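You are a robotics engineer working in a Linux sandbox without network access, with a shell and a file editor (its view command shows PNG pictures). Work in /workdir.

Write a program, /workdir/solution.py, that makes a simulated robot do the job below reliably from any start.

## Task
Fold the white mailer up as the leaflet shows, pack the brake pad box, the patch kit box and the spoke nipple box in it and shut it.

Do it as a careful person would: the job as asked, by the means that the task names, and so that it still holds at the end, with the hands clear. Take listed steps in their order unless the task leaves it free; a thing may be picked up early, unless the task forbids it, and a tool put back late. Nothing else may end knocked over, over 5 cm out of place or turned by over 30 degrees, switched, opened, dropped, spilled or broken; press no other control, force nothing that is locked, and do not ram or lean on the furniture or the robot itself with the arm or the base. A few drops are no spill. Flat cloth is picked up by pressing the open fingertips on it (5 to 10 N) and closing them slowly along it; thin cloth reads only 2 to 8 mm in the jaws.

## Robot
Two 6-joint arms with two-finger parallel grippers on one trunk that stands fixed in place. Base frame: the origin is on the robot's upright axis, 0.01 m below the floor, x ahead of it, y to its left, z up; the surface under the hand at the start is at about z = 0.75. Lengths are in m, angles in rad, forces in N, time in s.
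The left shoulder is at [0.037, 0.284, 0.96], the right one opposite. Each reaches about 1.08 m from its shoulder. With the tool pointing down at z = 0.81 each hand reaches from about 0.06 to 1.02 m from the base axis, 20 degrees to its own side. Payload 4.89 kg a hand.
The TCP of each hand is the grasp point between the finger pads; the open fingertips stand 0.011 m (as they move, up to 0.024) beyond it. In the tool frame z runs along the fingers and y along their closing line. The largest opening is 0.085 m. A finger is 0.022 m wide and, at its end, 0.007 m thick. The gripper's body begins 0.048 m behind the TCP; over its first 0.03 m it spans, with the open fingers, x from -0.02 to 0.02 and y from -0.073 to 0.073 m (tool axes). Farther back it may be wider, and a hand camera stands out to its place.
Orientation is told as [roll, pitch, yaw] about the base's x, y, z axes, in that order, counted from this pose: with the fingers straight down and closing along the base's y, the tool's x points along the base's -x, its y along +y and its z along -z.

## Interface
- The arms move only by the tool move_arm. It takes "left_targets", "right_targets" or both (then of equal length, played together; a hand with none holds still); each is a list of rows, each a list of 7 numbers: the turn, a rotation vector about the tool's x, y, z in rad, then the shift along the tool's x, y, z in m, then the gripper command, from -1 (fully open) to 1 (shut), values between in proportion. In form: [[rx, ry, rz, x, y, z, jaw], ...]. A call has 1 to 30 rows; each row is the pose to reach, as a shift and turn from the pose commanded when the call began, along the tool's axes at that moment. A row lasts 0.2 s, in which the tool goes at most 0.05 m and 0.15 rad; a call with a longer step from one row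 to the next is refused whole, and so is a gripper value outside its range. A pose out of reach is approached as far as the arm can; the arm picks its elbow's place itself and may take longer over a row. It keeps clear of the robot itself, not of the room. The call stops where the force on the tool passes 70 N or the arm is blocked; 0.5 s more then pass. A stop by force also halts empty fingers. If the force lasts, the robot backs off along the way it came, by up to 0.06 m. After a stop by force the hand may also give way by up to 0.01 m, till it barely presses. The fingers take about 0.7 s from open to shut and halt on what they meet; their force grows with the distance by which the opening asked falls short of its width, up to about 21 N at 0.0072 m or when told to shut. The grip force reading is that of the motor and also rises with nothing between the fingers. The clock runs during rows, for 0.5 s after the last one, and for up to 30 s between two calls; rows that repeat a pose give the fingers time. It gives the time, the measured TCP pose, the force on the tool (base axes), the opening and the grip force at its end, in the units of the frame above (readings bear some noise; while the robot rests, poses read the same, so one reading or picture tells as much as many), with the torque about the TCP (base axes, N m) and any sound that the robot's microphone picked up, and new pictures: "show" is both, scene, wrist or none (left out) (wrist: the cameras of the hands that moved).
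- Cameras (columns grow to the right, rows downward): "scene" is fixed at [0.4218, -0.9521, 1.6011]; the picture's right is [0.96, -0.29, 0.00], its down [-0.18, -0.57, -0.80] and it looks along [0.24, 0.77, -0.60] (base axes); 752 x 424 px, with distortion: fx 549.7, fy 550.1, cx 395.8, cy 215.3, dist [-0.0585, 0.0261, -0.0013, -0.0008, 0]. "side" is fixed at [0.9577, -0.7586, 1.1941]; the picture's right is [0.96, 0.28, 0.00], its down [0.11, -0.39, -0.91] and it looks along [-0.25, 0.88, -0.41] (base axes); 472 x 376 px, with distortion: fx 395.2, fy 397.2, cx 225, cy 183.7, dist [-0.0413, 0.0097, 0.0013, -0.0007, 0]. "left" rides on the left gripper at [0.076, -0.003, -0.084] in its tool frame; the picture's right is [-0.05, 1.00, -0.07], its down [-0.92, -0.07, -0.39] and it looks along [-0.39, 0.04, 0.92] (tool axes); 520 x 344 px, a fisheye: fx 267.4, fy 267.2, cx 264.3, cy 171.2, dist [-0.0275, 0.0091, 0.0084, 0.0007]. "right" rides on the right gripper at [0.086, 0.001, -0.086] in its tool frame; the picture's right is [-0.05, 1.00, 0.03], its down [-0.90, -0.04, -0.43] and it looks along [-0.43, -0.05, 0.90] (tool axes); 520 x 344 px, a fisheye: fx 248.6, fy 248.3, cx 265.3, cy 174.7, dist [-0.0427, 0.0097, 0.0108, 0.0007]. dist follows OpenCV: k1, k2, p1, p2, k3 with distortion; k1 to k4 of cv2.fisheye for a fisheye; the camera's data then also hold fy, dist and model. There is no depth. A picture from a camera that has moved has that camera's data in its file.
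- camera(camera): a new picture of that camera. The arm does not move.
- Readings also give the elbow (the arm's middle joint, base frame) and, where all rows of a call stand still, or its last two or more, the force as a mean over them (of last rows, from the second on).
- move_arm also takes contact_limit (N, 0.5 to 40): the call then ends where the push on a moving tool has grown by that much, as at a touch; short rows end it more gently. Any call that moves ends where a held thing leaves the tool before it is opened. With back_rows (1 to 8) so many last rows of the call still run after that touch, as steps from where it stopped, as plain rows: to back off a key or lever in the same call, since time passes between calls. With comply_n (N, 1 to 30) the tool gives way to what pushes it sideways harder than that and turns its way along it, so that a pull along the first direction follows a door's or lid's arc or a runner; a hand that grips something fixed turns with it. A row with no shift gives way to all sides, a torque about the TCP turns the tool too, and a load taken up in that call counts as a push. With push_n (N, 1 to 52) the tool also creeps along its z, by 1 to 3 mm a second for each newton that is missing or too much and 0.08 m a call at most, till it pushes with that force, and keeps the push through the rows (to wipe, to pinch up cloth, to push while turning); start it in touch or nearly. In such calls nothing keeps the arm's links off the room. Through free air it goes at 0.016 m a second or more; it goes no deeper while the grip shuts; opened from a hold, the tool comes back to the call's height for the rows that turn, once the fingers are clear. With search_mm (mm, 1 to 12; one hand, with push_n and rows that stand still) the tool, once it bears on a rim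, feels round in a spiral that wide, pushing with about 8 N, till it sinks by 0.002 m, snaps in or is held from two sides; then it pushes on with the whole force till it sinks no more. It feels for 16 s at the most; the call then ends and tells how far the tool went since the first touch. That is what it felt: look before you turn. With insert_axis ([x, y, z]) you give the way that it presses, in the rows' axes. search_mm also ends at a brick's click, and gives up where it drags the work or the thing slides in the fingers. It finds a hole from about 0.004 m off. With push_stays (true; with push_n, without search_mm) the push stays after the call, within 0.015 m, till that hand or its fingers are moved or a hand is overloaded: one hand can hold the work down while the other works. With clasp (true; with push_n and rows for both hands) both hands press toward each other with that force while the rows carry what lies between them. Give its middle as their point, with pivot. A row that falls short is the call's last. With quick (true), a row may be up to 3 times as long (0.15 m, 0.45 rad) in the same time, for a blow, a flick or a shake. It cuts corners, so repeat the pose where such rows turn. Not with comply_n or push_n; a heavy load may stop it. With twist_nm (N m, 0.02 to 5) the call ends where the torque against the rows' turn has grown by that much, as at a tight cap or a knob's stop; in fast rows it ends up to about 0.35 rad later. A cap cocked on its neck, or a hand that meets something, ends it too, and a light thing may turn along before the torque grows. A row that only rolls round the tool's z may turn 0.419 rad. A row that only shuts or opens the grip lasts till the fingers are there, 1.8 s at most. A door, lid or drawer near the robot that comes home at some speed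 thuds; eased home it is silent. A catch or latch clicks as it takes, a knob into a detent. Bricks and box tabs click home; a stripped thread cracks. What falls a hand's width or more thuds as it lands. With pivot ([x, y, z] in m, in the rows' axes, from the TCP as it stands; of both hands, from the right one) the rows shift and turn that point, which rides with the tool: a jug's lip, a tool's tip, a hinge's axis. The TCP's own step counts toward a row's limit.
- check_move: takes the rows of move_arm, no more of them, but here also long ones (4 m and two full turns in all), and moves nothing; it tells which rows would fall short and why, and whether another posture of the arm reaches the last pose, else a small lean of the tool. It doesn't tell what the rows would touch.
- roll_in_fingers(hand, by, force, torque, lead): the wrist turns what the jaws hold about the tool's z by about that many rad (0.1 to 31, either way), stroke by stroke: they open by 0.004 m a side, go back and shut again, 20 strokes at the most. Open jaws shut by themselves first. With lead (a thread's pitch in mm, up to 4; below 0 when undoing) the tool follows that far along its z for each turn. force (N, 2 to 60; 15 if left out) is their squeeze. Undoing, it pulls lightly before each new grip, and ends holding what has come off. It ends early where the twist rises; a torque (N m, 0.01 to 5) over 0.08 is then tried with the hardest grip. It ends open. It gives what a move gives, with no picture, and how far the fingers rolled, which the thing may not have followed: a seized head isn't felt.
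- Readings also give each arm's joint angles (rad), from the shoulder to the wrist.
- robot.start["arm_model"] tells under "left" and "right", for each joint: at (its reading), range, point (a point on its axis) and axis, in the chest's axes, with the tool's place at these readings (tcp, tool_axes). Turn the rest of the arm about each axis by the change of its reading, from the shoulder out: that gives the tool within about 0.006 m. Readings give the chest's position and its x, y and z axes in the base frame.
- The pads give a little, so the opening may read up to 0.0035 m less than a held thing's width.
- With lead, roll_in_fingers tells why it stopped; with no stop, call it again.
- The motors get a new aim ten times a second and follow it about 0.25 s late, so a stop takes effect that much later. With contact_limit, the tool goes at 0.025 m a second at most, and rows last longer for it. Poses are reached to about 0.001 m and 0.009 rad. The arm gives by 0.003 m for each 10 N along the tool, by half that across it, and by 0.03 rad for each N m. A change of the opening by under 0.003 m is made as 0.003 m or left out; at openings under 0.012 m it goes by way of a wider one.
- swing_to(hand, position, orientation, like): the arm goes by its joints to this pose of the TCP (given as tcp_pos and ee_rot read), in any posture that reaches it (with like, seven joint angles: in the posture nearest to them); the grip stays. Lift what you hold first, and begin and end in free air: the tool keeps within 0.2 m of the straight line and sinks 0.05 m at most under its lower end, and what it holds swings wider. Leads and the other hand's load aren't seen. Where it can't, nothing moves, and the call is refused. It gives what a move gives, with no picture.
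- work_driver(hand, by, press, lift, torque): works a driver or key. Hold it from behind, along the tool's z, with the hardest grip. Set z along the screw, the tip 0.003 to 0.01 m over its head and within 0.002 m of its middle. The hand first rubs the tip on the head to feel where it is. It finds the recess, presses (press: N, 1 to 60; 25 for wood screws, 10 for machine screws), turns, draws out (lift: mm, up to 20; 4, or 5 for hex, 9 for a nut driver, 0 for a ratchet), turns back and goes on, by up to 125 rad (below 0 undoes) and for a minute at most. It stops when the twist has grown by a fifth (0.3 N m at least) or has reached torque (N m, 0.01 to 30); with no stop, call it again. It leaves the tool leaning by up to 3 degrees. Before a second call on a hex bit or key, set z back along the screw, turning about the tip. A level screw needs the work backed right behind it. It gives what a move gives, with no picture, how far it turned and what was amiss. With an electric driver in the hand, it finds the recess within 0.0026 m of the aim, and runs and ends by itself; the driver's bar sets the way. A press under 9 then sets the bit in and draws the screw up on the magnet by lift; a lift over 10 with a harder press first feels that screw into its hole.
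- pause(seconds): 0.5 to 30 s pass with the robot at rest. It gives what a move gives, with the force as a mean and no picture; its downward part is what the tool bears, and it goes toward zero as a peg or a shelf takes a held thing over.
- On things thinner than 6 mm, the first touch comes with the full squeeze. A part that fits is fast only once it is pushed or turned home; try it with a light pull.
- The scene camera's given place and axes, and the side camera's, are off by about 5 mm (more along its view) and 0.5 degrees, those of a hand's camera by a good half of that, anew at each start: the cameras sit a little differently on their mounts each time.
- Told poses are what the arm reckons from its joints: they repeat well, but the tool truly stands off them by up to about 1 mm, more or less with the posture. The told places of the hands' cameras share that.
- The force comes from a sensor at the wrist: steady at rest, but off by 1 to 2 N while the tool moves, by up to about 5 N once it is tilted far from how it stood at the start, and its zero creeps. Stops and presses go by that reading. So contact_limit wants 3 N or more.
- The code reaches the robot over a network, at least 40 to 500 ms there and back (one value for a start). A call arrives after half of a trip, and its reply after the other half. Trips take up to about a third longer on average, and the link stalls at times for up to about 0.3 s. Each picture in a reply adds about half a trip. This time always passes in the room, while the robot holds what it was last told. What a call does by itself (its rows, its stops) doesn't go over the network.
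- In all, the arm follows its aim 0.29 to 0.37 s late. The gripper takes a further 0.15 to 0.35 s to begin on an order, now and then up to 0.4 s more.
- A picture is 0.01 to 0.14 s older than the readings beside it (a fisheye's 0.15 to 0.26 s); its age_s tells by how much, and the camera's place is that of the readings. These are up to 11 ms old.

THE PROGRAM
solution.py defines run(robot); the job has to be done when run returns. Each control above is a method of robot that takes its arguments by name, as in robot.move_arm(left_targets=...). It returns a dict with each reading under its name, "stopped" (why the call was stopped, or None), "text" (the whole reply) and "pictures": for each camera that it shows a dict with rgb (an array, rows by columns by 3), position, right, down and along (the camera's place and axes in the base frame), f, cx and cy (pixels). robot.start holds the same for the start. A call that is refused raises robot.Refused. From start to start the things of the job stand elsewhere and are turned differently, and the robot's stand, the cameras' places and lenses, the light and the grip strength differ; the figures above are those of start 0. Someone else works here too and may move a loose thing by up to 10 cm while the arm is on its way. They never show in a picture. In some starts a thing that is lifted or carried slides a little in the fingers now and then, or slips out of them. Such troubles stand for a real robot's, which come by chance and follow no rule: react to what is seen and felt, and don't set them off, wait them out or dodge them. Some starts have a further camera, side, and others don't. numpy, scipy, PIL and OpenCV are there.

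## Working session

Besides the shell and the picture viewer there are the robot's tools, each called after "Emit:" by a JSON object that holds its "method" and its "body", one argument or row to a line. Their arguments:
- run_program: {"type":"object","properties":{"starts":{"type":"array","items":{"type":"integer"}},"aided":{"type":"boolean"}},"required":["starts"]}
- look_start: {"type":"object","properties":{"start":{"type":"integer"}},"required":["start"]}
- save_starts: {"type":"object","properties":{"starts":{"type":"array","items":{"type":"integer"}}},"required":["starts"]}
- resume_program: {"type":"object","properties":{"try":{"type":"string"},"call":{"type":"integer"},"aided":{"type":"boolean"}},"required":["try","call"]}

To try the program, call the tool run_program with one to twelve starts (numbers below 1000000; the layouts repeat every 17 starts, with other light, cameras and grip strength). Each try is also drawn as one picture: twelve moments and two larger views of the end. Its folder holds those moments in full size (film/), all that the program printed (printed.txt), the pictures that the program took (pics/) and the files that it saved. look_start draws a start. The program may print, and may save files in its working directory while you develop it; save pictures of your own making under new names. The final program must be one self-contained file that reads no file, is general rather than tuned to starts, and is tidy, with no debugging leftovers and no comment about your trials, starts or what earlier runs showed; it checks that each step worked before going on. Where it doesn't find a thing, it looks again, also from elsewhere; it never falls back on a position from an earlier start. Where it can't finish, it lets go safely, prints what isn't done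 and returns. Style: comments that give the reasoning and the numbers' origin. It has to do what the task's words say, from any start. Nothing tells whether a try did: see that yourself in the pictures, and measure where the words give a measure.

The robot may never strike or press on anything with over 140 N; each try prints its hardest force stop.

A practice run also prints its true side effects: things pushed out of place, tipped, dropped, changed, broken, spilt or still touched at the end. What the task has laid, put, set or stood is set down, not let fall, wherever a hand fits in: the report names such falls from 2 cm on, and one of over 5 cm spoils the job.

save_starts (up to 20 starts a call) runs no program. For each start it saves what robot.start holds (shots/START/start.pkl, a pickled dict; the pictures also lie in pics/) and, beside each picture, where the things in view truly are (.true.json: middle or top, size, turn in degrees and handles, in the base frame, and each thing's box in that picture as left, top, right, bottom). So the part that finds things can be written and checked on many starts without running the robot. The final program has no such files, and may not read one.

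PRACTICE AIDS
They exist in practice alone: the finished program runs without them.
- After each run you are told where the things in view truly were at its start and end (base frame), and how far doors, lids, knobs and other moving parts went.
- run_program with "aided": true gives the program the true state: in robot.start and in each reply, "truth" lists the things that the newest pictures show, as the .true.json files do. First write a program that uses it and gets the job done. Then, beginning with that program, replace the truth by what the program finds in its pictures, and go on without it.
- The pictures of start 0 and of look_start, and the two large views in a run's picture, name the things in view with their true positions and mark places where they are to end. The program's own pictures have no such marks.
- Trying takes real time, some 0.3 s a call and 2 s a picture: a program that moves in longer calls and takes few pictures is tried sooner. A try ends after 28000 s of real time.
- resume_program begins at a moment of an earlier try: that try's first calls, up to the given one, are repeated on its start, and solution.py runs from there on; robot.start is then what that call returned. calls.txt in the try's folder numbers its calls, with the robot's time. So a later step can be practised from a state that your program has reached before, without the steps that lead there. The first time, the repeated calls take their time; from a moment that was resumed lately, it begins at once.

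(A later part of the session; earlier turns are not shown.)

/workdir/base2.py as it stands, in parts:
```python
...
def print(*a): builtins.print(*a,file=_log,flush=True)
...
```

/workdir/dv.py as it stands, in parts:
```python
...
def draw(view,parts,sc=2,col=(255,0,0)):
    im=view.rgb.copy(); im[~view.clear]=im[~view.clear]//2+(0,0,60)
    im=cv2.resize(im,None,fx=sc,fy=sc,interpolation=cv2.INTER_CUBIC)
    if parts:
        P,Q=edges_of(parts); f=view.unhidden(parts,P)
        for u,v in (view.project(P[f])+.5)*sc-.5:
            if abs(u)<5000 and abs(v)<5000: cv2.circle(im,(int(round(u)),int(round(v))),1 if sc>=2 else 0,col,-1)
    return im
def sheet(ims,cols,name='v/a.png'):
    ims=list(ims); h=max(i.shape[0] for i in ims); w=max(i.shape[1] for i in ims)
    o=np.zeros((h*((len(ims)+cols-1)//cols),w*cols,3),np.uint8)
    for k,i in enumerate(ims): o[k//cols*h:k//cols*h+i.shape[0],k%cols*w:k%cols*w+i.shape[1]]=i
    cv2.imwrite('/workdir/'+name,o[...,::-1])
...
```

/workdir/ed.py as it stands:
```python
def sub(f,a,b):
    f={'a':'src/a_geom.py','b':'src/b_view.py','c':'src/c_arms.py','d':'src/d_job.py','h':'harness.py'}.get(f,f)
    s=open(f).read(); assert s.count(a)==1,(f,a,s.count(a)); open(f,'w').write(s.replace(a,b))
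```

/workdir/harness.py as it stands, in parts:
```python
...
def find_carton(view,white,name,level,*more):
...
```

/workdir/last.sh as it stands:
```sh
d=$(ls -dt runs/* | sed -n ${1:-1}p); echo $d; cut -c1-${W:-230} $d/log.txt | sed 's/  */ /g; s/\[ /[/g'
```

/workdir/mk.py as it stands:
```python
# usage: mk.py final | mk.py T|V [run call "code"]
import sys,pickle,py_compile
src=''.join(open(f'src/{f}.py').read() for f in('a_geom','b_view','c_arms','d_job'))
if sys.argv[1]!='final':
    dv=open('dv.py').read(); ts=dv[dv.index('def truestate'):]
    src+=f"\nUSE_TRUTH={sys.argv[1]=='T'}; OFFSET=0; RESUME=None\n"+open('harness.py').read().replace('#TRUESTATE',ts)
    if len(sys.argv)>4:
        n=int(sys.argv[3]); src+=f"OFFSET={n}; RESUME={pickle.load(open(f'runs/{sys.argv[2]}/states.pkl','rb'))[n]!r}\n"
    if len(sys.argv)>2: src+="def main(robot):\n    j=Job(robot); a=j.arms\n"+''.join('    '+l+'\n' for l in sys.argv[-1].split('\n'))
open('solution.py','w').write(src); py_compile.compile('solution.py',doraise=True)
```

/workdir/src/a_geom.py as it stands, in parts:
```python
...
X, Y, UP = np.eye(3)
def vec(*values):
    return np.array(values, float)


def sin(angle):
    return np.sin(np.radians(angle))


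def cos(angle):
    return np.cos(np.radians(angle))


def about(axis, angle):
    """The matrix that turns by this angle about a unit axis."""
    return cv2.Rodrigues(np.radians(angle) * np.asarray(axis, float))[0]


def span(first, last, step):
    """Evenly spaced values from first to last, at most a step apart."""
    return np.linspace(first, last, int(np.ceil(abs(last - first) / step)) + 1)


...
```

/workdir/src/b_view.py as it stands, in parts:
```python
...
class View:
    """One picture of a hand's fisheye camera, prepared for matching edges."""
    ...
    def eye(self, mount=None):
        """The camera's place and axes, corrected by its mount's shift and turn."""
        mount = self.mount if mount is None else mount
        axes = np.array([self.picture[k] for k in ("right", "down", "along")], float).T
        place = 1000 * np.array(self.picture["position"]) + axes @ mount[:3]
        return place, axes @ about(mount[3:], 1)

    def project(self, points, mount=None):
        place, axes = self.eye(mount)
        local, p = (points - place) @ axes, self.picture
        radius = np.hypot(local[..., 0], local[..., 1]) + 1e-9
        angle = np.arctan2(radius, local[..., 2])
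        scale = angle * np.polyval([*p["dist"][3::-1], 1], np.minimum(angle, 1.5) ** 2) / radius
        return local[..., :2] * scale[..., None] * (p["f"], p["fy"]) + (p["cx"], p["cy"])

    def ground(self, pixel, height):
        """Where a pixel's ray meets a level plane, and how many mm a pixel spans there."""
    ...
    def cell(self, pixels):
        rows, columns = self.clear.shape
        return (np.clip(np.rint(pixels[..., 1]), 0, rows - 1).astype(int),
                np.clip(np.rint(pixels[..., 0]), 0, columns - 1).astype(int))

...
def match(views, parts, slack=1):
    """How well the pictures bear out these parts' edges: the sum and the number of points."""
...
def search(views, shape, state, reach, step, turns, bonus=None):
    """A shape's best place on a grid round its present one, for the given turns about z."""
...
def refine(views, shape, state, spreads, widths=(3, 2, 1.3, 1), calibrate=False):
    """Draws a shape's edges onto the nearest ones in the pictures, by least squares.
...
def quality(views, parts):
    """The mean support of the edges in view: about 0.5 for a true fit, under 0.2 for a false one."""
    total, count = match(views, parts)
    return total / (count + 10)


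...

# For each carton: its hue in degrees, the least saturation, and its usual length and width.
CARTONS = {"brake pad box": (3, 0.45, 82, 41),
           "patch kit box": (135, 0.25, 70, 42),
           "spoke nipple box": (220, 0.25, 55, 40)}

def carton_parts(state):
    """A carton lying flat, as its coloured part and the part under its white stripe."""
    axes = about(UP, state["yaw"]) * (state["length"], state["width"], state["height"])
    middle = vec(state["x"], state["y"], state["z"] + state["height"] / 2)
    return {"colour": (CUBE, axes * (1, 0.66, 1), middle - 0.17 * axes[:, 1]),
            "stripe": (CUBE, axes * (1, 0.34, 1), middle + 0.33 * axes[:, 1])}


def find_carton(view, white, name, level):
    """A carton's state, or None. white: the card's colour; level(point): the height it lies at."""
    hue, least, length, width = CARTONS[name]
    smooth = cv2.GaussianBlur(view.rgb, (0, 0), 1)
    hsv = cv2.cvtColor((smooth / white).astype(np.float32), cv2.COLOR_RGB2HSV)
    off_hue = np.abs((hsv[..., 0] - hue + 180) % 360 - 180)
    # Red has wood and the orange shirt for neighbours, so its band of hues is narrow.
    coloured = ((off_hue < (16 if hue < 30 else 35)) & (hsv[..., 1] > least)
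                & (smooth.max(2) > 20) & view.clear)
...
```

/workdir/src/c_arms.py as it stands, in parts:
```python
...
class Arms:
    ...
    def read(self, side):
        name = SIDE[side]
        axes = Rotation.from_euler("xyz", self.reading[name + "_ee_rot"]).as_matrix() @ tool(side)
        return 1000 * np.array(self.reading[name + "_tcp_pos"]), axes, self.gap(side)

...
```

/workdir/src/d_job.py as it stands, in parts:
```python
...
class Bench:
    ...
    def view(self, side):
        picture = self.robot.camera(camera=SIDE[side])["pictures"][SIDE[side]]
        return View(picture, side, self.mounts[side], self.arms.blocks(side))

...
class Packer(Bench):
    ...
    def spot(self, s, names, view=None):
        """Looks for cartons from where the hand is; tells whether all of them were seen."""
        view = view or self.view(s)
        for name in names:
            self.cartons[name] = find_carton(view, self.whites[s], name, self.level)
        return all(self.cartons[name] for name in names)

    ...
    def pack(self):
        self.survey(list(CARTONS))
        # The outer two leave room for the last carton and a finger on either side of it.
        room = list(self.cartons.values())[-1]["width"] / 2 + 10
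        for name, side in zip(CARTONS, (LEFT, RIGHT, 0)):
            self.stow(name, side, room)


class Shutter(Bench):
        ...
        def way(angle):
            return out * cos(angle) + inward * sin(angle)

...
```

Emit:
{"method": "run_program", "body": {
  "starts": [1,2,3],
  "aided": true
}}

```text
start 1: the program crashed; ended at 219 s after 118 calls; force stops 0; side effects: none; picture: runs/031_start1/film.png
truly, at the start (base frame, m): white mailer middle [0.626, 0.003, 0.736], turned -104.0 degrees; brake pad box middle [0.707, 0.321, 0.742], turned 83.0 degrees; white mailer inside top [0.63, 0.002, 0.737], turned -104.0 degrees; patch kit box middle [0.574, -0.282, 0.743], turned -117.0 degrees; spoke nipple box middle [0.653, -0.294, 0.743], turned -92.0 degrees; white mailer left front ear middle [0.568, 0.136, 0.736], turned to -0.0 degrees (shut 90.0, open 0.0); white mailer right lid wing middle [0.772, -0.142, 0.736], turned to 0.0 degrees (shut 90.0, open 0.0); white mailer right back ear middle [0.683, -0.13, 0.736], turned to 0.0 degrees (shut 90.0, open 0.0); white mailer right inner wall middle [0.579, -0.188, 0.736], turned to 0.0 degrees (shut 90.0, open 0.0); white mailer front wall middle [0.54, 0.024, 0.736], turned to 0.0 degrees (shut 90.0, open 0.0); white mailer left outer wall middle [0.656, 0.125, 0.736], turned to -0.0 degrees (shut 90.0, open 0.0); white mailer right wall top middle [0.587, -0.154, 0.736], turned to 0.0 degrees (shut 90.0, open 0.0); white mailer left wall top middle [0.665, 0.16, 0.736], turned to 0.0 degrees (shut 90.0, open 0.0); white mailer left inner wall middle [0.673, 0.194, 0.736], turned to 0.0 degrees (shut 90.0, open 0.0); white mailer right outer wall middle [0.596, -0.119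, 0.736], turned to -0.0 degrees (shut 90.0, open 0.0); white mailer left back ear middle [0.738, 0.094, 0.736], turned to 0.0 degrees (shut 90.0, open 0.0)
truly, at the end (base frame, m): white mailer middle [0.626, 0.003, 0.736], turned -104.0 degrees; brake pad box middle [0.707, 0.392, 0.742], turned 83.0 degrees; white mailer inside top [0.63, 0.002, 0.737], turned -104.0 degrees; patch kit box middle [0.574, -0.282, 0.743], turned -117.0 degrees; spoke nipple box middle [0.653, -0.294, 0.743], turned -92.0 degrees; white mailer left inner wall middle [0.673, 0.194, 0.736], turned to 0.0 degrees (shut 90.0, open 0.0); white mailer right inner wall middle [0.579, -0.188, 0.736], turned to 0.0 degrees (shut 90.0, open 0.0); white mailer left wall top middle [0.665, 0.16, 0.736], turned to 0.0 degrees (shut 90.0, open 0.0); white mailer right wall top middle [0.587, -0.154, 0.736], turned to 0.0 degrees (shut 90.0, open 0.0); white mailer right outer wall middle [0.596, -0.119, 0.736], turned to -0.0 degrees (shut 90.0, open 0.0); white mailer left outer wall middle [0.656, 0.125, 0.736], turned to -0.0 degrees (shut 90.0, open 0.0); white mailer left front ear middle [0.568, 0.136, 0.736], turned to -0.0 degrees (shut 90.0, open 0.0); white mailer right front ear middle [0.513, -0.088, 0.736], turned to -0.0 degrees (shut 90.0, open 0.0); white mailer right back ear middle [0.683, -0.13, 0.736], turned to 0.0 degrees (shut 90.0, open 0.0); white mailer left back ear middle [0.738, 0.094, 0.736], turned to 0.0 degrees (shut 90.0, open 0.0); white mailer front wall middle [0.54, 0.024, 0.736], turned to 0.0 degrees (shut 90.0, open 0.0)
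truly, parts that move: white mailer left front ear turns from 90 (shut) to 0 (open) degrees: -0 at the start, -0 to -0 on the way, -0 at the end; white mailer right lid wing turns from 90 (shut) to 0 (open) degrees: 0 at the start, 0 to 0 on the way, 0 at the end; white mailer right back ear turns from 90 (shut) to 0 (open) degrees: 0 at the start, 0 to 0 on the way, 0 at the end; white mailer right inner wall turns from 90 (shut) to 0 (open) degrees: 0 at the start, 0 to 0 on the way, 0 at the end; white mailer front wall turns from 90 (shut) to 0 (open) degrees: 0 at the start, 0 to 0 on the way, 0 at the end; white mailer left outer wall turns from 90 (shut) to 0 (open) degrees: -0 at the start, -0 to -0 on the way, -0 at the end; white mailer right wall top turns from 90 (shut) to 0 (open) degrees: 0 at the start, 0 to 0 on the way, 0 at the end; white mailer left wall top turns from 90 (shut) to 0 (open) degrees: 0 at the start, 0 to 0 on the way, 0 at the end
Traceback (most recent call last):
  File "solution.py", line 1361, in run
    try: main(SPY)
         ~~~~^^^^^
  File "solution.py", line 1370, in main
    j.pack()
    ~~~~~~^^
  File "solution.py", line 1118, in pack
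    self.stow(name, side, room)
    ~~~~~~~~~^^^^^^^^^^^^^^^^^^
  File "solution.py", line 1111, in stow
    raise GiveUp(f"packing the {name} didn't work")
<run_path>.GiveUp: packing the brake pad box didn't work

start 2: the program ran to its end; ended at 168 s after 87 calls; force stops 0; side effects: none; picture: runs/031_start2/film.png
truly, at the start (base frame, m): white mailer middle [0.648, 0.001, 0.74], turned -100.0 degrees; brake pad box middle [0.713, 0.372, 0.747], turned -127.0 degrees; white mailer inside top [0.652, 0.001, 0.742], turned -100.0 degrees; patch kit box middle [0.642, -0.34, 0.747], turned -108.0 degrees; spoke nipple box middle [0.78, -0.285, 0.747], turned -105.0 degrees; white mailer left inner wall middle [0.683, 0.195, 0.74], turned to 0.0 degrees (shut 90.0, open 0.0); white mailer left front ear middle [0.582, 0.13, 0.74], turned to -0.0 degrees (shut 90.0, open 0.0); white mailer left wall top middle [0.677, 0.16, 0.74], turned to 0.0 degrees (shut 90.0, open 0.0); white mailer left outer wall middle [0.671, 0.125, 0.74], turned to -0.0 degrees (shut 90.0, open 0.0); white mailer right inner wall middle [0.613, -0.193, 0.74], turned to 0.0 degrees (shut 90.0, open 0.0); white mailer right wall top middle [0.619, -0.158, 0.74], turned to 0.0 degrees (shut 90.0, open 0.0); white mailer left back ear middle [0.755, 0.099, 0.74], turned to 0.0 degrees (shut 90.0, open 0.0); white mailer right outer wall middle [0.625, -0.123, 0.74], turned to -0.0 degrees (shut 90.0, open 0.0); white mailer front wall middle [0.561, 0.017, 0.74], turned to 0.0 degrees (shut 90.0, open 0.0); white mailer right back ear middle [0.714, -0.128, 0.74], turned to 0.0 degrees (shut 90.0, open 0.0); white mailer right front ear middle [0.541, -0.096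, 0.74], turned to -0.0 degrees (shut 90.0, open 0.0)
truly, at the end (base frame, m): white mailer middle [0.648, 0.001, 0.74], turned -100.0 degrees; brake pad box middle [0.664, 0.048, 0.75], turned -10.0 degrees; white mailer inside top [0.652, 0.0, 0.742], turned -100.0 degrees; patch kit box middle [0.641, -0.049, 0.75], turned 170.0 degrees; spoke nipple box middle [0.65, 0.001, 0.75], turned 170.0 degrees; white mailer right inner wall middle [0.613, -0.193, 0.741], turned to -0.0 degrees (shut 90.0, open 0.0); white mailer left inner wall middle [0.683, 0.195, 0.741], turned to -0.0 degrees (shut 90.0, open 0.0); white mailer right wall top middle [0.619, -0.158, 0.741], turned to -0.0 degrees (shut 90.0, open 0.0); white mailer left wall top middle [0.677, 0.16, 0.741], turned to -0.0 degrees (shut 90.0, open 0.0); white mailer right outer wall middle [0.625, -0.123, 0.741], turned to 0.0 degrees (shut 90.0, open 0.0); white mailer left outer wall middle [0.671, 0.125, 0.741], turned to 0.0 degrees (shut 90.0, open 0.0); white mailer right front ear middle [0.541, -0.096, 0.741], turned to 0.0 degrees (shut 90.0, open 0.0); white mailer left front ear middle [0.582, 0.13, 0.741], turned to 0.0 degrees (shut 90.0, open 0.0); white mailer right back ear middle [0.714, -0.128, 0.741], turned to 0.0 degrees (shut 90.0, open 0.0); white mailer left back ear middle [0.755, 0.099, 0.741], turned to 0.0 degrees (shut 90.0, open 0.0); white mailer front wall middle [0.561, 0.017, 0.741], turned to 0.0 degrees (shut 90.0, open 0.0)
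truly, parts that move: white mailer left inner wall turns from 90 (shut) to 0 (open) degrees: 0 at the start, 0 to 0 on the way, -0 at the end; white mailer left front ear turns from 90 (shut) to 0 (open) degrees: -0 at the start, -0 to -0 on the way, 0 at the end; white mailer left wall top turns from 90 (shut) to 0 (open) degrees: 0 at the start, 0 to 0 on the way, -0 at the end; white mailer left outer wall turns from 90 (shut) to 0 (open) degrees: -0 at the start, -0 to -0 on the way, 0 at the end; white mailer right inner wall turns from 90 (shut) to 0 (open) degrees: 0 at the start, 0 to 0 on the way, -0 at the end; white mailer right wall top turns from 90 (shut) to 0 (open) degrees: 0 at the start, 0 to 0 on the way, -0 at the end; white mailer left back ear turns from 90 (shut) to 0 (open) degrees: 0 at the start, 0 to 0 on the way, 0 at the end; white mailer right outer wall turns from 90 (shut) to 0 (open) degrees: -0 at the start, -0 to -0 on the way, 0 at the end

start 3: the program ran to its end; ended at 151 s after 83 calls; force stops 0; side effects: none; picture: runs/031_start3/film.png
truly, at the start (base frame, m): white mailer middle [0.581, 0.047, 0.738], turned -93.0 degrees; brake pad box middle [0.728, 0.329, 0.745], turned 144.0 degrees; white mailer inside top [0.585, 0.047, 0.74], turned -93.0 degrees; patch kit box middle [0.55, -0.243, 0.745], turned -144.0 degrees; spoke nipple box middle [0.624, -0.326, 0.745], turned -118.0 degrees; white mailer left inner wall middle [0.59, 0.244, 0.738], turned to 0.0 degrees (shut 90.0, open 0.0); white mailer left wall top middle [0.588, 0.209, 0.738], turned to 0.0 degrees (shut 90.0, open 0.0); white mailer right inner wall middle [0.571, -0.15, 0.738], turned to 0.0 degrees (shut 90.0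, open 0.0); white mailer left back ear middle [0.674, 0.158, 0.738], turned to 0.0 degrees (shut 90.0, open 0.0); white mailer left outer wall middle [0.587, 0.173, 0.738], turned to -0.0 degrees (shut 90.0, open 0.0); white mailer right wall top middle [0.573, -0.115, 0.738], turned to 0.0 degrees (shut 90.0, open 0.0); white mailer left lid wing middle [0.762, 0.144, 0.738], turned to 0.0 degrees (shut 90.0, open 0.0); white mailer right outer wall middle [0.575, -0.079, 0.738], turned to -0.0 degrees (shut 90.0, open 0.0); white mailer right back ear middle [0.663, -0.072, 0.738], turned to 0.0 degrees (shut 90.0, open 0.0); white mailer left front ear middle [0.499, 0.166, 0.738], turned to -0.0 degrees (shut 90.0, open 0.0); white mailer right lid wing middle [0.752, -0.067, 0.738], turned to 0.0 degrees (shut 90.0, open 0.0)
truly, at the end (base frame, m): white mailer middle [0.581, 0.047, 0.738], turned -93.0 degrees; brake pad box middle [0.584, 0.096, 0.748], turned 177.0 degrees; white mailer inside top [0.585, 0.047, 0.74], turned -93.0 degrees; patch kit box middle [0.581, -0.003, 0.748], turned 177.0 degrees; spoke nipple box middle [0.582, 0.047, 0.748], turned 177.0 degrees; white mailer left inner wall middle [0.59, 0.244, 0.738], turned to -0.0 degrees (shut 90.0, open 0.0); white mailer right inner wall middle [0.572, -0.15, 0.738], turned to -0.0 degrees (shut 90.0, open 0.0); white mailer left wall top middle [0.588, 0.209, 0.738], turned to -0.0 degrees (shut 90.0, open 0.0); white mailer right wall top middle [0.573, -0.115, 0.738], turned to -0.0 degrees (shut 90.0, open 0.0); white mailer left outer wall middle [0.587, 0.173, 0.738], turned to 0.0 degrees (shut 90.0, open 0.0); white mailer right outer wall middle [0.575, -0.079, 0.738], turned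 to 0.0 degrees (shut 90.0, open 0.0); white mailer left front ear middle [0.499, 0.166, 0.738], turned to 0.0 degrees (shut 90.0, open 0.0); white mailer right front ear middle [0.488, -0.064, 0.738], turned to 0.0 degrees (shut 90.0, open 0.0); white mailer right back ear middle [0.663, -0.072, 0.738], turned to 0.0 degrees (shut 90.0, open 0.0); white mailer left back ear middle [0.674, 0.158, 0.738], turned to 0.0 degrees (shut 90.0, open 0.0); white mailer front wall middle [0.492, 0.051, 0.738], turned to 0.0 degrees (shut 90.0, open 0.0)
truly, parts that move: white mailer left inner wall turns from 90 (shut) to 0 (open) degrees: 0 at the start, 0 to 0 on the way, -0 at the end; white mailer left wall top turns from 90 (shut) to 0 (open) degrees: 0 at the start, 0 to 0 on the way, -0 at the end; white mailer right inner wall turns from 90 (shut) to 0 (open) degrees: 0 at the start, 0 to 0 on the way, -0 at the end; white mailer left back ear turns from 90 (shut) to 0 (open) degrees: 0 at the start, 0 to 0 on the way, 0 at the end; white mailer left outer wall turns from 90 (shut) to 0 (open) degrees: -0 at the start, -0 to -0 on the way, 0 at the end; white mailer right wall top turns from 90 (shut) to 0 (open) degrees: 0 at the start, 0 to 0 on the way, -0 at the end; white mailer left lid wing turns from 90 (shut) to 0 (open) degrees: 0 at the start, 0 to 0 on the way, 0 at the end; white mailer right outer wall turns from 90 (shut) to 0 (open) degrees: -0 at the start, -0 to -0 on the way, 0 at the end
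```

```bash
cd /workdir && W=170 sh last.sh 3| tail -n +10 | grep -v -E "park|survey"
```

```text
 SPOT 19 brake [132.5 288.2 -32.6 77.1 40.2] ERR[-1.3 -0.5 0.7 -0.9 1.2]
 SPOT 19 patch NONE true [-17.4 -290.9 38.7]
 SPOT 19 spoke NONE true [60.4 -370.4 64.7]
 SPOT 23 patch [-17. -291.2 38.3 67.8 40.6] ERR[0.3 -0.4 -0.3 -0.2 -0.4]
 SPOT 23 spoke [61.1 -370.8 64.5 52.2 38.2] ERR[0.6 -0.5 -0.2 -0.8 0.2]
[26|53] pick:1055 l[132.3 288.4 99.5] F[0.3 -0.9 0. ] g54.0/0 
 SPOT 27 brake [133.5 288.3 -32.9 77.4 38.5] ERR[-0.3 -0.4 0.4 -0.6 -0.5]
[29|56] pick:1055 l[133. 287.8 32.2] F[0.7 -0.7 0.2] g54.0/0 
 SPOT 30 brake [134. 288.4 -32.8 77.7 38.2] ERR[0.2 -0.4 0.5 -0.3 -0.8]
[32|58] pick:1058 l[134.3 288.7 5.4] F[0.6 -0.8 0.7] g54.0/0 
[33|60] squeeze:1040 l[134.1 288.5 4.9] F[0.7 -1.2 0.1] g39.2/0 
[34|63] squeeze:1040 l[134.2 288.5 4.8] F[0.8 -1. 0.2] g38.8/4 
[35|68] place:1076 l[2.6 -0.1 89.8] F[1. -0.1 -0.7] g38.8/5 brake=[2 0 96]-0/0 
 SPOT 36 brake [-3.3 -0.1 -0.1 83.3 36.9] ERR[-5.4 -0.2 0.2 5.3 -2.1] VISIONOFF
[37|70] place:1082 l[2.1 46. 95.4] F[0.6 -0.2 -0.7] g38.8/5 brake=[1 44 101]-0/20 
[38|74] place:1083 l[1.9 46.5 15.4] F[1.6 0.3 0. ] g38.8/5 brake=[1 44 21]-0/20 STOP the force on the tool changed by as much
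[39|76] release:1088 l[1.8 46.1 15.9] F[1.7 1. 1.9] g45.6/0 brake=[1 47 14]-0/0 
[40|78] release:1090 l[1.5 46.1 97.8] F[1.2 -0. -0.9] g45.6/0 
[41|80] inspect:995 l[0.2 0.2 150.2] F[0.2 -0.1 0. ] g85.3/0 
 LOOK 42 inspect:997 0s q0.56 d[-0.1 -0. 0.1] ERR[0.1 -0.1 0.1] 
 SPOT 42 brake [1. 47.1 -0.5 76.7 39. ] ERR[-0.1 -0.3 -0.2 -1.3 -0. ]
[45|86] pick:1055 r[-17.1 -291.1 99.7] F[0.1 -0.4 0.4] g55.2/0 
 SPOT 46 patch [-17.4 -291.3 37.7 67.1 40.3] ERR[0.1 -0.5 -0.9 -0.9 -0.7]
[48|88] pick:1055 r[-17.2 -291.2 32.6] F[0. -0.8 0.8] g55.2/0 
 SPOT 49 patch [-17.3 -290.5 38.2 67.6 40.3] ERR[0.3 0.4 -0.4 -0.4 -0.7]
[51|90] pick:1058 r[-17.1 -291.3 4.6] F[0. -0.4 0.5] g55.2/0 
[52|93] squeeze:1040 r[-17.1 -291. 4.3] F[-0.1 -0.3 0.6] g41.2/0 
[53|95] squeeze:1040 r[-17.1 -291. 4.3] F[-0.5 -0.2 1. ] g40.7/2 
[54|97] squeeze:1040 r[-17.1 -291. 4.3] F[-0.5 0.1 0.7] g40.7/5 
[55|101] place:1076 r[2.9 -1. 89.6] F[-0.3 -0.9 0. ] g40.7/5 patch=[3 -1 96]-0/0 
 SPOT 56 patch [2.6 -0.7 -0. 65.9 40. ] ERR[-0.7 -0.1 0.4 -2.1 -1. ]
[57|103] place:1082 r[2.1 -45.8 94.6] F[-1.1 -0.7 -0.3] g40.7/6 patch=[2 -44 101]-0/19 
[58|108] place:1083 r[2.4 -45.7 15. ] F[-0.8 -1.1 0.8] g40.7/5 patch=[2 -44 21]-0/19 STOP the force on the tool changed by as much
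[59|109] release:1088 r[2.3 -45.4 15.5] F[-0.2 -1.4 2.3] g46.3/0 patch=[2 -47 14]-0/0 
[60|112] release:1090 r[2.2 -45.5 98.1] F[-0.5 -1.2 0.1] g46.3/0 
[61|113] inspect:995 r[-0.5 0.4 150.4] F[-0.8 -0.1 0. ] g85.3/0 
 LOOK 62 inspect:997 0s q0.61 d[-0.1 -0.4 -0. ] ERR[-0.1 -0.5 0.1] 
 SPOT 62 patch [1.9 -46.7 -0.3 67.2 39.7] ERR[-0.7 -0.3 0. -0.8 -1.3]
[65|119] pick:1055 r[62. -371.1 99.3] F[-0.6 -0.2 0.7] g52.8/0 
 SPOT 66 spoke [61.2 -370. 64.4 52.1 38.2] ERR[0.6 -0. -0.3 -0.9 0.2]
[68|121] pick:1055 r[60.8 -369.9 32.8] F[0.1 -0.6 0.5] g52.8/0 
 SPOT 69 spoke [61. -370.2 64.4 52.3 37.8] ERR[0.4 -0.2 -0.2 -0.7 -0.2]
[71|124] pick:1058 r[61.4 -370.3 4.7] F[0. 0. 0.9] g52.8/0 
[72|126] squeeze:1040 r[61.3 -370.1 4.4] F[-0.4 0.3 0.2] g38.8/0 
[73|128] squeeze:1040 r[61.3 -370.1 4.4] F[-0.5 0.2 0.5] g38.4/2 
[74|130] squeeze:1040 r[61.3 -370.1 4.3] F[-0.3 -0. 0.2] g37.9/4 
[75|136] place:1076 r[2.3 0.4 89. ] F[-0.7 -0.9 0.5] g37.9/5 spoke=[1 1 96]-0/0 
 SPOT 76 spoke [1.3 0. -0.1 52.2 40.4] ERR[-0. -0.6 0.2 -0.8 2.4]
[77|138] place:1082 r[2.3 0.5 88.4] F[-0.4 -1.2 0.4] g37.9/4 
[78|142] place:1083 r[2.3 0.3 16.9] F[-1. -0.5 2.8] g37.9/5 spoke=[1 1 23]-0/1 STOP the force on the tool changed by as much
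[79|143] release:1088 r[2.2 0.6 16.9] F[-0.6 -0.1 1.4] g44.0/0 brake=[1 50 14]-0/0 patch=[3 -49 14]-0/0 spoke=[1 1 14]-0/0 
[80|146] release:1090 r[2.1 0.3 98.1] F[-0.4 -1. 0. ] g44.0/0 
[81|147] inspect:995 r[-0.5 -0.2 149.6] F[-0.1 -0.7 -0.7] g84.8/0 
 LOOK 82 inspect:997 0s q0.62 d[0.6 -0.2 0. ] ERR[0.5 -0.7 0.1] 
 SPOT 82 spoke [0.9 0.3 -0.2 51.8 38.2] ERR[0.1 -0.4 0.2 -1.2 0.2]
```

```bash
cd /workdir && ls -l --time-style=full-iso runs/031_*/log.txt runs/031_*/solution.py | awk '{print $7,$9}'; W=170 sh last.sh 1| tail -n +10 | grep -v -E "park|survey" | head -40;  W=170 sh last.sh 2| tail -n +10 | grep -v -E "park|survey|squeeze|inspect|pick" 
```

```text
19:11:07.476210243 runs/031_start1/log.txt
19:08:09.109881645 runs/031_start1/solution.py
19:10:51.818409893 runs/031_start2/log.txt
19:08:08.210992642 runs/031_start2/solution.py
19:10:33.971558478 runs/031_start3/log.txt
19:08:07.577348949 runs/031_start3/solution.py
 SPOT 19 brake [1.9 327. -82.7 77.6 38.7] ERR[-1.8 -0.7 0.5 -0.4 -0.3]
 SPOT 19 patch NONE true [18.5 -289.3 76.8]
 SPOT 19 spoke NONE true [98.1 -282. -78.2]
 SPOT 23 patch [17.7 -289.5 76.5 67.7 40.3] ERR[-0.8 -0.1 -0.3 0.7 0.3]
 SPOT 23 spoke [97.2 -281.2 -77.8 59.1 41.1] ERR[-0.6 1. 0.4 0.1 -1.9]
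[26|60] pick:1055 l[2.3 327.5 99.9] F[-0.3 0. 0.4] g52.9/0 
 SPOT 27 brake NONE true [3.5 328.1 -83.2]
[28|63] release:1088 l[2.3 327.4 99.6] F[-0.1 0.2 0.2] g59.7/0 
[29|65] release:1090 l[2.3 327.4 99.6] F[0.1 -0.1 0.2] g59.7/0 
 SPOT 30 brake NONE true [3.5 328.1 -83.2]
 SPOT 34 brake [2.2 327.2 -82.7 77.4 38.7] ERR[-1.4 -0.5 0.4 -0.6 -0.3]
[37|80] pick:1055 l[2.8 327.5 99.8] F[0.3 -0.2 0.2] g52.9/0 
 SPOT 38 brake NONE true [3.5 328.1 -83.2]
[39|83] release:1088 l[2.9 327.4 99. ] F[0.3 0.3 -0.1] g59.7/0 
[40|84] release:1090 l[2.9 327.5 99. ] F[0.2 0.1 -0.1] g59.7/0 
 SPOT 41 brake NONE true [3.5 328.1 -83.2]
 SPOT 45 brake [2. 327.2 -82.7 77.4 38.7] ERR[-1.7 -0.4 0.4 -0.6 -0.3]
[48|99] pick:1055 l[2. 327.5 99.1] F[0.2 0.1 0. ] g52.9/0 
 SPOT 49 brake NONE true [3.5 328.1 -83.2]
[50|103] release:1088 l[2.1 327.1 99.9] F[-0. 0.2 -0.2] g59.7/0 
[51|104] release:1090 l[2.1 327.2 99.9] F[-0.1 0.6 0.1] g59.7/0 
 SPOT 52 brake NONE true [3.5 328.1 -83.2]
 SPOT 56 brake [1.9 327. -82.7 77.4 38.7] ERR[-1.8 -0.6 0.5 -0.6 -0.3]
[59|119] pick:1055 l[2.6 327.5 98.5] F[0.1 -0.1 0.1] g53.2/0 
 SPOT 60 brake [2.3 327.9 -82.3 76.7 38.8] ERR[-1.2 0.1 0.9 -1.3 -0.2]
[62|123] pick:1055 l[1.8 327.2 33. ] F[0.1 -0.1 0.5] g53.2/0 brake=[-13 397 8]-83/0 
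 SPOT 63 brake [-14. 400.2 -82.7 82.2 37.7] ERR[0.2 3.2 0.4 4.2 -1.3]
[65|126] release:1088 l[1.9 327.6 32.6] F[0.2 0.3 0.3] g59.9/0 
[66|128] release:1090 l[1.8 327.5 97.7] F[0.1 0.2 -0.8] g59.9/0 
 SPOT 67 brake [-14.2 399.4 -82.8 82. 38.2] ERR[-0.1 2.5 0.4 4. -0.8]
[69|132] pick:1055 l[-13.8 399.6 99.7] F[0.3 -0. -0.4] g52.1/0 
 SPOT 70 brake NONE true [-13.5 397. -83.2]
[71|134] release:1088 l[-13.6 399.3 100.3] F[0.1 0. -0.1] g59.1/0 
[72|136] release:1090 l[-13.6 399.3 100.3] F[0.2 0.4 0.2] g59.1/0 
 SPOT 73 brake NONE true [-13.5 397. -83.2]
 SPOT 77 brake [-14.3 395.7 -82.1 77.8 39.1] ERR[-1.1 -1. 1. -0.2 0.1]
[80|151] pick:1055 l[-15.4 395.3 99.5] F[0.1 0.1 0.8] g53.2/0 
 SPOT 81 brake NONE true [-13.5 397. -83.2]
[82|154] release:1088 l[-15.3 395.5 99.1] F[-0.2 0.4 0.4] g59.9/0 
[83|156] release:1090 l[-15.3 395.5 99.1] F[0.1 -0.2 0.8] g59.9/0 
 SPOT 19 brake [-2.3 375.5 63.2 76.5 38.4] ERR[-0.5 -0.2 -0. 0.5 0.4]
 SPOT 19 patch NONE true [54.2 -337.6 82.2]
 SPOT 19 spoke [181.2 -252.4 86.4 53.4 39.4] ERR[2.1 6.4 1.2 -2.6 -0.6] VISIONOFF
 SPOT 23 patch [54.4 -336.8 82.1 70.4 41. ] ERR[0.4 0.7 -0.1 -0.6 -2. ]
 SPOT 27 brake [-2.2 375.9 63.5 75.3 37.8] ERR[-0.3 0.2 0.3 -0.7 -0.2]
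 SPOT 30 brake [-0. 379.7 63.5 81.3 37.6] ERR[2.5 3.6 0.3 5.3 -0.4] VISIONOFF
[36|73] place:1076 l[1.2 -0.3 91.5] F[0.7 0.7 -0.5] g37.9/4 brake=[6 0 96]-1/1 
 SPOT 37 brake [8.6 0.8 0.2 77.5 40.1] ERR[3. 0.2 1. 1.5 2.1]
[38|76] place:1082 l[2.4 46. 94. ] F[0.4 0.4 -0.3] g37.9/3 brake=[7 44 98]0/20 
[39|80] place:1083 l[2. 46.2 13.7] F[0.4 0.6 2.3] g37.9/4 brake=[7 44 18]0/20 
[40|81] release:1088 l[1.9 46.2 13.1] F[1. 0.3 3.2] g44.0/0 brake=[7 47 12]-1/0 
[41|84] release:1090 l[1.6 46.2 98.1] F[0.4 0.1 0.1] g43.5/0 
 SPOT 43 brake [6.6 47.8 -0.3 75.1 37.5] ERR[-1. 0.9 0.7 -0.9 -0.5]
 SPOT 47 patch [54. -338.3 81.9 70.1 42.2] ERR[0.3 -0.5 -0.1 -0.9 -0.8]
 SPOT 50 patch [53.7 -337.7 81.8 70.4 42. ] ERR[0.1 0.2 -0.3 -0.6 -1. ]
[58|114] place:1076 r[0.5 0. 90.3] F[0.3 0.2 -0.2] g42.8/5 patch=[0 0 95]0/0 
 SPOT 59 patch [-0.2 0.2 0.3 68.3 41.2] ERR[-0. 0.3 0.3 -2.7 -1.8]
[60|116] place:1082 r[1.7 -47.5 95.3] F[0.6 0.7 -0.2] g42.8/4 patch=[1 -46 99]0/20 
[61|121] place:1083 r[2.3 -47.4 14.6] F[1.1 -0.6 1.7] g42.8/4 patch=[2 -45 19]0/20 STOP the force on the tool changed by as much
[62|122] release:1088 r[2.1 -47.2 14.6] F[1.4 -0.5 2.6] g47.2/0 patch=[2 -48 12]0/0 
[63|125] release:1090 r[2.2 -47.4 97.5] F[1. 0.1 -0.5] g47.2/0 
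 SPOT 65 patch [1.4 -47.7 0.4 69.6 41.7] ERR[-0.9 0.1 0.2 -1.4 -1.3]
 SPOT 69 spoke [181. -258.2 85.9 55.2 40. ] ERR[0.6 0.2 0.7 -0.8 0. ]
 SPOT 72 spoke [180.3 -258.6 85.7 55.2 39.8] ERR[-0.2 -0.1 0.5 -0.8 -0.2]
[79|153] place:1076 r[2.1 0.5 89.9] F[0.4 -0.4 -0.3] g40.5/4 spoke=[2 1 94]0/0 
 SPOT 80 spoke [2.1 0.8 -0.2 55.2 39.2] ERR[0.4 -0.3 -0.4 -0.8 -0.8]
[81|155] place:1082 r[2.6 -0.3 88.4] F[-0. 0.1 -0.1] g40.5/4 
[82|159] place:1083 r[2.2 -0.2 15.4] F[-0.1 0.4 0.7] g40.5/4 spoke=[2 0 20]0/0 STOP the force on the tool changed by as much
[83|161] release:1088 r[2.1 0.1 15.4] F[-0.8 -0.3 2.4] g45.2/0 patch=[2 -51 12]0/0 spoke=[2 0 12]0/0 
[84|163] release:1090 r[2.7 0.1 97.9] F[0.3 0.1 -0.3] g45.2/0 
 SPOT 86 spoke [1.7 -0.2 0.5 54.6 39.9] ERR[0. 0. 0.3 -1.4 -0.1]
```

```bash
cd /workdir && cat > t8.py <<'E'
from dv import *
def load(run): return pickle.load(open(f'runs/{run}/pics.pkl','rb'))
def V(p): return View(p['pic'],p['hand'],p['mount'],p['blocks'])
if __name__=='__main__':
    ims=[]
    for run,n in (('031_start1',27),('031_start1',63),('031_start2',30),('031_start3',36)):
        p=[p for p in load(run) if p['n']==n][0]; v=V(p)
        z=p['mailer']['z']+(85 if n==36 else 0)
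        f=find_carton(v,p['white'],'brake pad box',lambda _:z); print(f,p['white'])
        ims.append(draw(v,f and carton_parts(f),1.3,(0,255,0)))
    sheet(ims,2)
E
python3 t8.py
```

```text
None [233. 232. 224.]
{'x': np.float64(707.2375964072559), 'y': np.float64(395.2162164963863), 'z': np.float64(735.0772732889019), 'yaw': np.float64(263.4463856496339), 'length': np.float64(82.2109126755084), 'width': np.float64(37.71934984584811), 'height': np.float64(15.83069034298842)} [233. 232. 224.]
{'x': np.float64(715.49942606994), 'y': np.float64(375.55323050672), 'z': np.float64(738.3886356665893), 'yaw': np.float64(53.305755082081156), 'length': np.float64(81.33566757135665), 'width': np.float64(37.57013452416499), 'height': np.float64(15.63655266810472)} [245. 244. 210.]
{'x': np.float64(583.7218715356814), 'y': np.float64(46.32002995940667), 'z': np.float64(820.0926380591513), 'yaw': np.float64(-2.806581017121269), 'length': np.float64(78.20856146048915), 'width': np.float64(38.012537229073565), 'height': np.float64(13.973901715264018)} [250.  218.  216.5]
```

View /workdir/v/a.png

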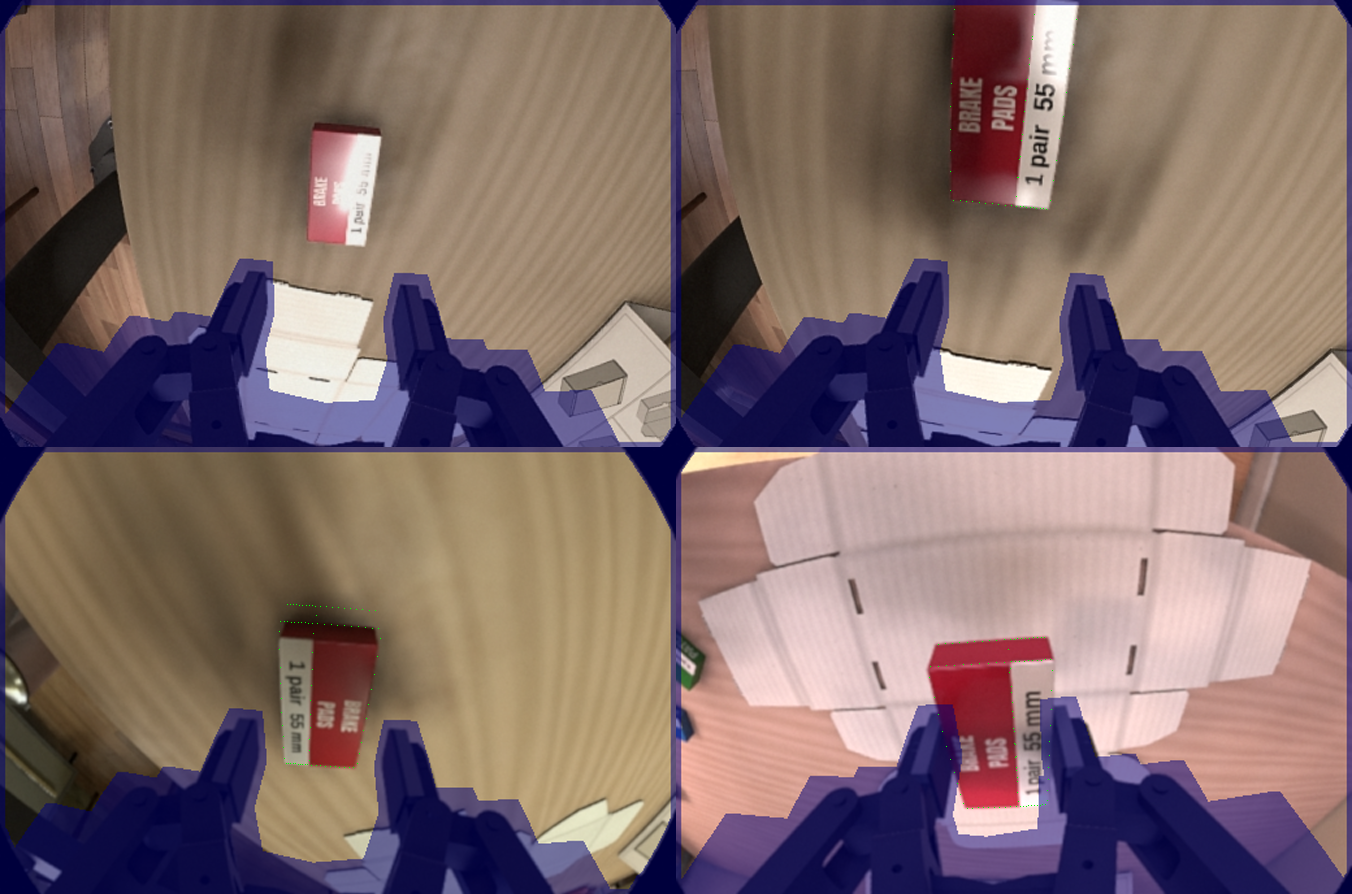

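```bash
cd /workdir && python3 - <<'E'
from ed import sub
s=open('src/b_view.py').read()
a=s.index('def find_carton')
s=s[:a]+'''def find_carton(view, white, name, level, known=None):
    """A carton's state, or None.

    white: the card's colour; level(point): the height it lies at; known: its last state.
    """
    hue, band, least, length, width = CARTONS[name]
    smooth = cv2.GaussianBlur(view.rgb, (0, 0), 1)
    hsv = cv2.cvtColor((smooth / white).astype(np.float32), cv2.COLOR_RGB2HSV)
    off_hue = np.abs((hsv[..., 0] - hue + 180) % 360 - 180)
    coloured = (off_hue < band) & (hsv[..., 1] > least) & (smooth.max(2) > 20) & view.clear
    top = np.array(list(product(span(-0.4, 0.4, 0.2), (-0.3, 0, 0.3), [0.5])))

    def painted(parts, shifts):
        """How much more of the colour lies where it belongs than on the stripe, 0 to 1."""
        colour, stripe = (coloured[view.cell(view.project(top @ axes.T + origin + shifts[:, None]))]
                          for _, axes, origin in parts.values())
        return colour.mean(1) - stripe.mean(1)

    def stretched(fit, end, by):
        return {**fit, "length": fit["length"] + by, "x": fit["x"] + end * by / 2 * cos(fit["yaw"]),
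                "y": fit["y"] + end * by / 2 * sin(fit["yaw"])}

    blobs = cv2.morphologyEx(coloured.astype(np.uint8), cv2.MORPH_CLOSE, np.ones((5, 5), np.uint8))
    _, _, stats, centres = cv2.connectedComponentsWithStats(blobs)
    # Glare can wash the colour out, so the last known place is tried whatever its colour.
    seeds = [search([view], carton_parts, known, 6, 2, span(-4, 4, 2))] if known else []
    for blob in 1 + np.argsort(-stats[1:, cv2.CC_STAT_AREA])[:4]:
        point, scale = view.ground(centres[blob], level(None) + 16)
        if scale < 3 and 150 < stats[blob, cv2.CC_STAT_AREA] * scale ** 2 < 6000:
            seed = dict(known or dict(length=length, width=width),
                        x=point[0], y=point[1], z=level(point), yaw=0, height=16)
            seeds.append(search([view], carton_parts, seed, 36, 3, np.arange(0, 360, 6),
                                lambda parts, shifts: 40 * painted(parts, shifts)))
    fits, spreads = [(0.4, None)], dict(x=5, y=5, yaw=5, length=5, width=2.5, height=1)
    for seed in seeds:
        fit = refine([view], carton_parts, {**seed, "height": 16}, spreads)
        # An end's upper and lower edges are easily taken for each other, so try along the way.
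        for end in (1, -1):
            fit = max((stretched({**fit, "height": 16}, end, by) for by in span(-10, 10, 1)),
                      key=lambda trial: match([view], carton_parts(trial))[0])
        fit = refine([view], carton_parts, fit, spreads, widths=(1.3, 1))
        parts = carton_parts(fit)
        grade = quality([view], parts)
        if grade > 0.27 and abs(fit["length"] / length - 1) < 0.15 and abs(fit["width"] / width - 1) < 0.15:
            fits.append((grade + 0.3 * painted(parts, np.zeros((1, 3)))[0], fit))
    return max(fits, key=lambda pair: pair[0])[1]


'''
open('src/b_view.py','w').write(s)
sub('b','''# For each carton: its hue in degrees, the least saturation, and its usual length and width.
CARTONS = {"brake pad box": (3, 0.45, 82, 41),
           "patch kit box": (135, 0.25, 70, 42),
           "spoke nipple box": (220, 0.25, 55, 40)}''','''# For each carton: its hue and the band round it in degrees, the least saturation, and its
# usual length and width. Red has wood and orange cloth for neighbours, so its limits are tight.
CARTONS = {"brake pad box": (355, 24, 0.4, 82, 41),
           "patch kit box": (135, 35, 0.25, 70, 42),
           "spoke nipple box": (220, 35, 0.25, 55, 40)}''')
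sub('d','name, self.level)\n','name, self.level, self.cartons[name])\n')
sub('d','["width"] / 2 + 10\n','["width"] / 2 + 11.5\n')
E
cat > t9.py <<'E'
from t8 import *
K=('x','y','yaw','length','width'); E=[]; miss=[]
for run in sorted(sum([glob.glob('runs/'+a+'*') for a in sys.argv[1:]],[])):
    run=run[5:]; known={}
    for p in load(run):
        if not p['tag'].split(':')[0] in('survey','pick','stow','inspect'): continue
        v=V(p); m=p['mailer']
        def level(q):
            if q is None: return m['z']
            l=about(UP,-m['yaw'])@vec(q[0]-m['x'],q[1]-m['y'],0); return m['z']+3*(abs(l[0])<56 and abs(l[1])<90)
        for name in CARTONS:
            if name not in p['seen']: continue
            t=p['truth'][name]; c=np.array(t['centre'])*1000
            if np.linalg.norm((c-v.eye()[0])[:2])>(260 if 'survey' in p['tag'] else 125): continue
            t0=time.time(); f=find_carton(v,p['white'],name,level,known.get(name)); dt=time.time()-t0
            if f is None: print(run,p['n'],p['tag'],name,'MISS'); miss.append(draw(v,None,1)); continue
            known[name]=f
            e=vec(*[f[k] for k in K])-vec(c[0],c[1],t['yaw'],t['size'][0]*1000,t['size'][1]*1000); e[2]=(e[2]+90)%180-90; E.append(e)
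            if np.abs(e).max()>2.5: print(run,p['n'],p['tag'],name,e,round(quality([v],carton_parts(f)),2)); miss.append(draw(v,carton_parts(f),1,(0,255,0)))
print(len(E),np.mean(E,0),np.std(E,0),dt)
if miss: sheet(miss[:12],3)
E
python3 t9.py 031
```

```text
031_start1 63 pick:1056 brake pad box [-0.1 -0.1  0.4 -2.6 -1.4] 0.5
59 [-0.5 -0.1  0.3 -1.1 -0.7] [0.6 0.5 0.4 0.5 0.5] 0.5950870513916016
```

```bash
cd /workdir
python3 mk.py T
```

```text
(no output)
```

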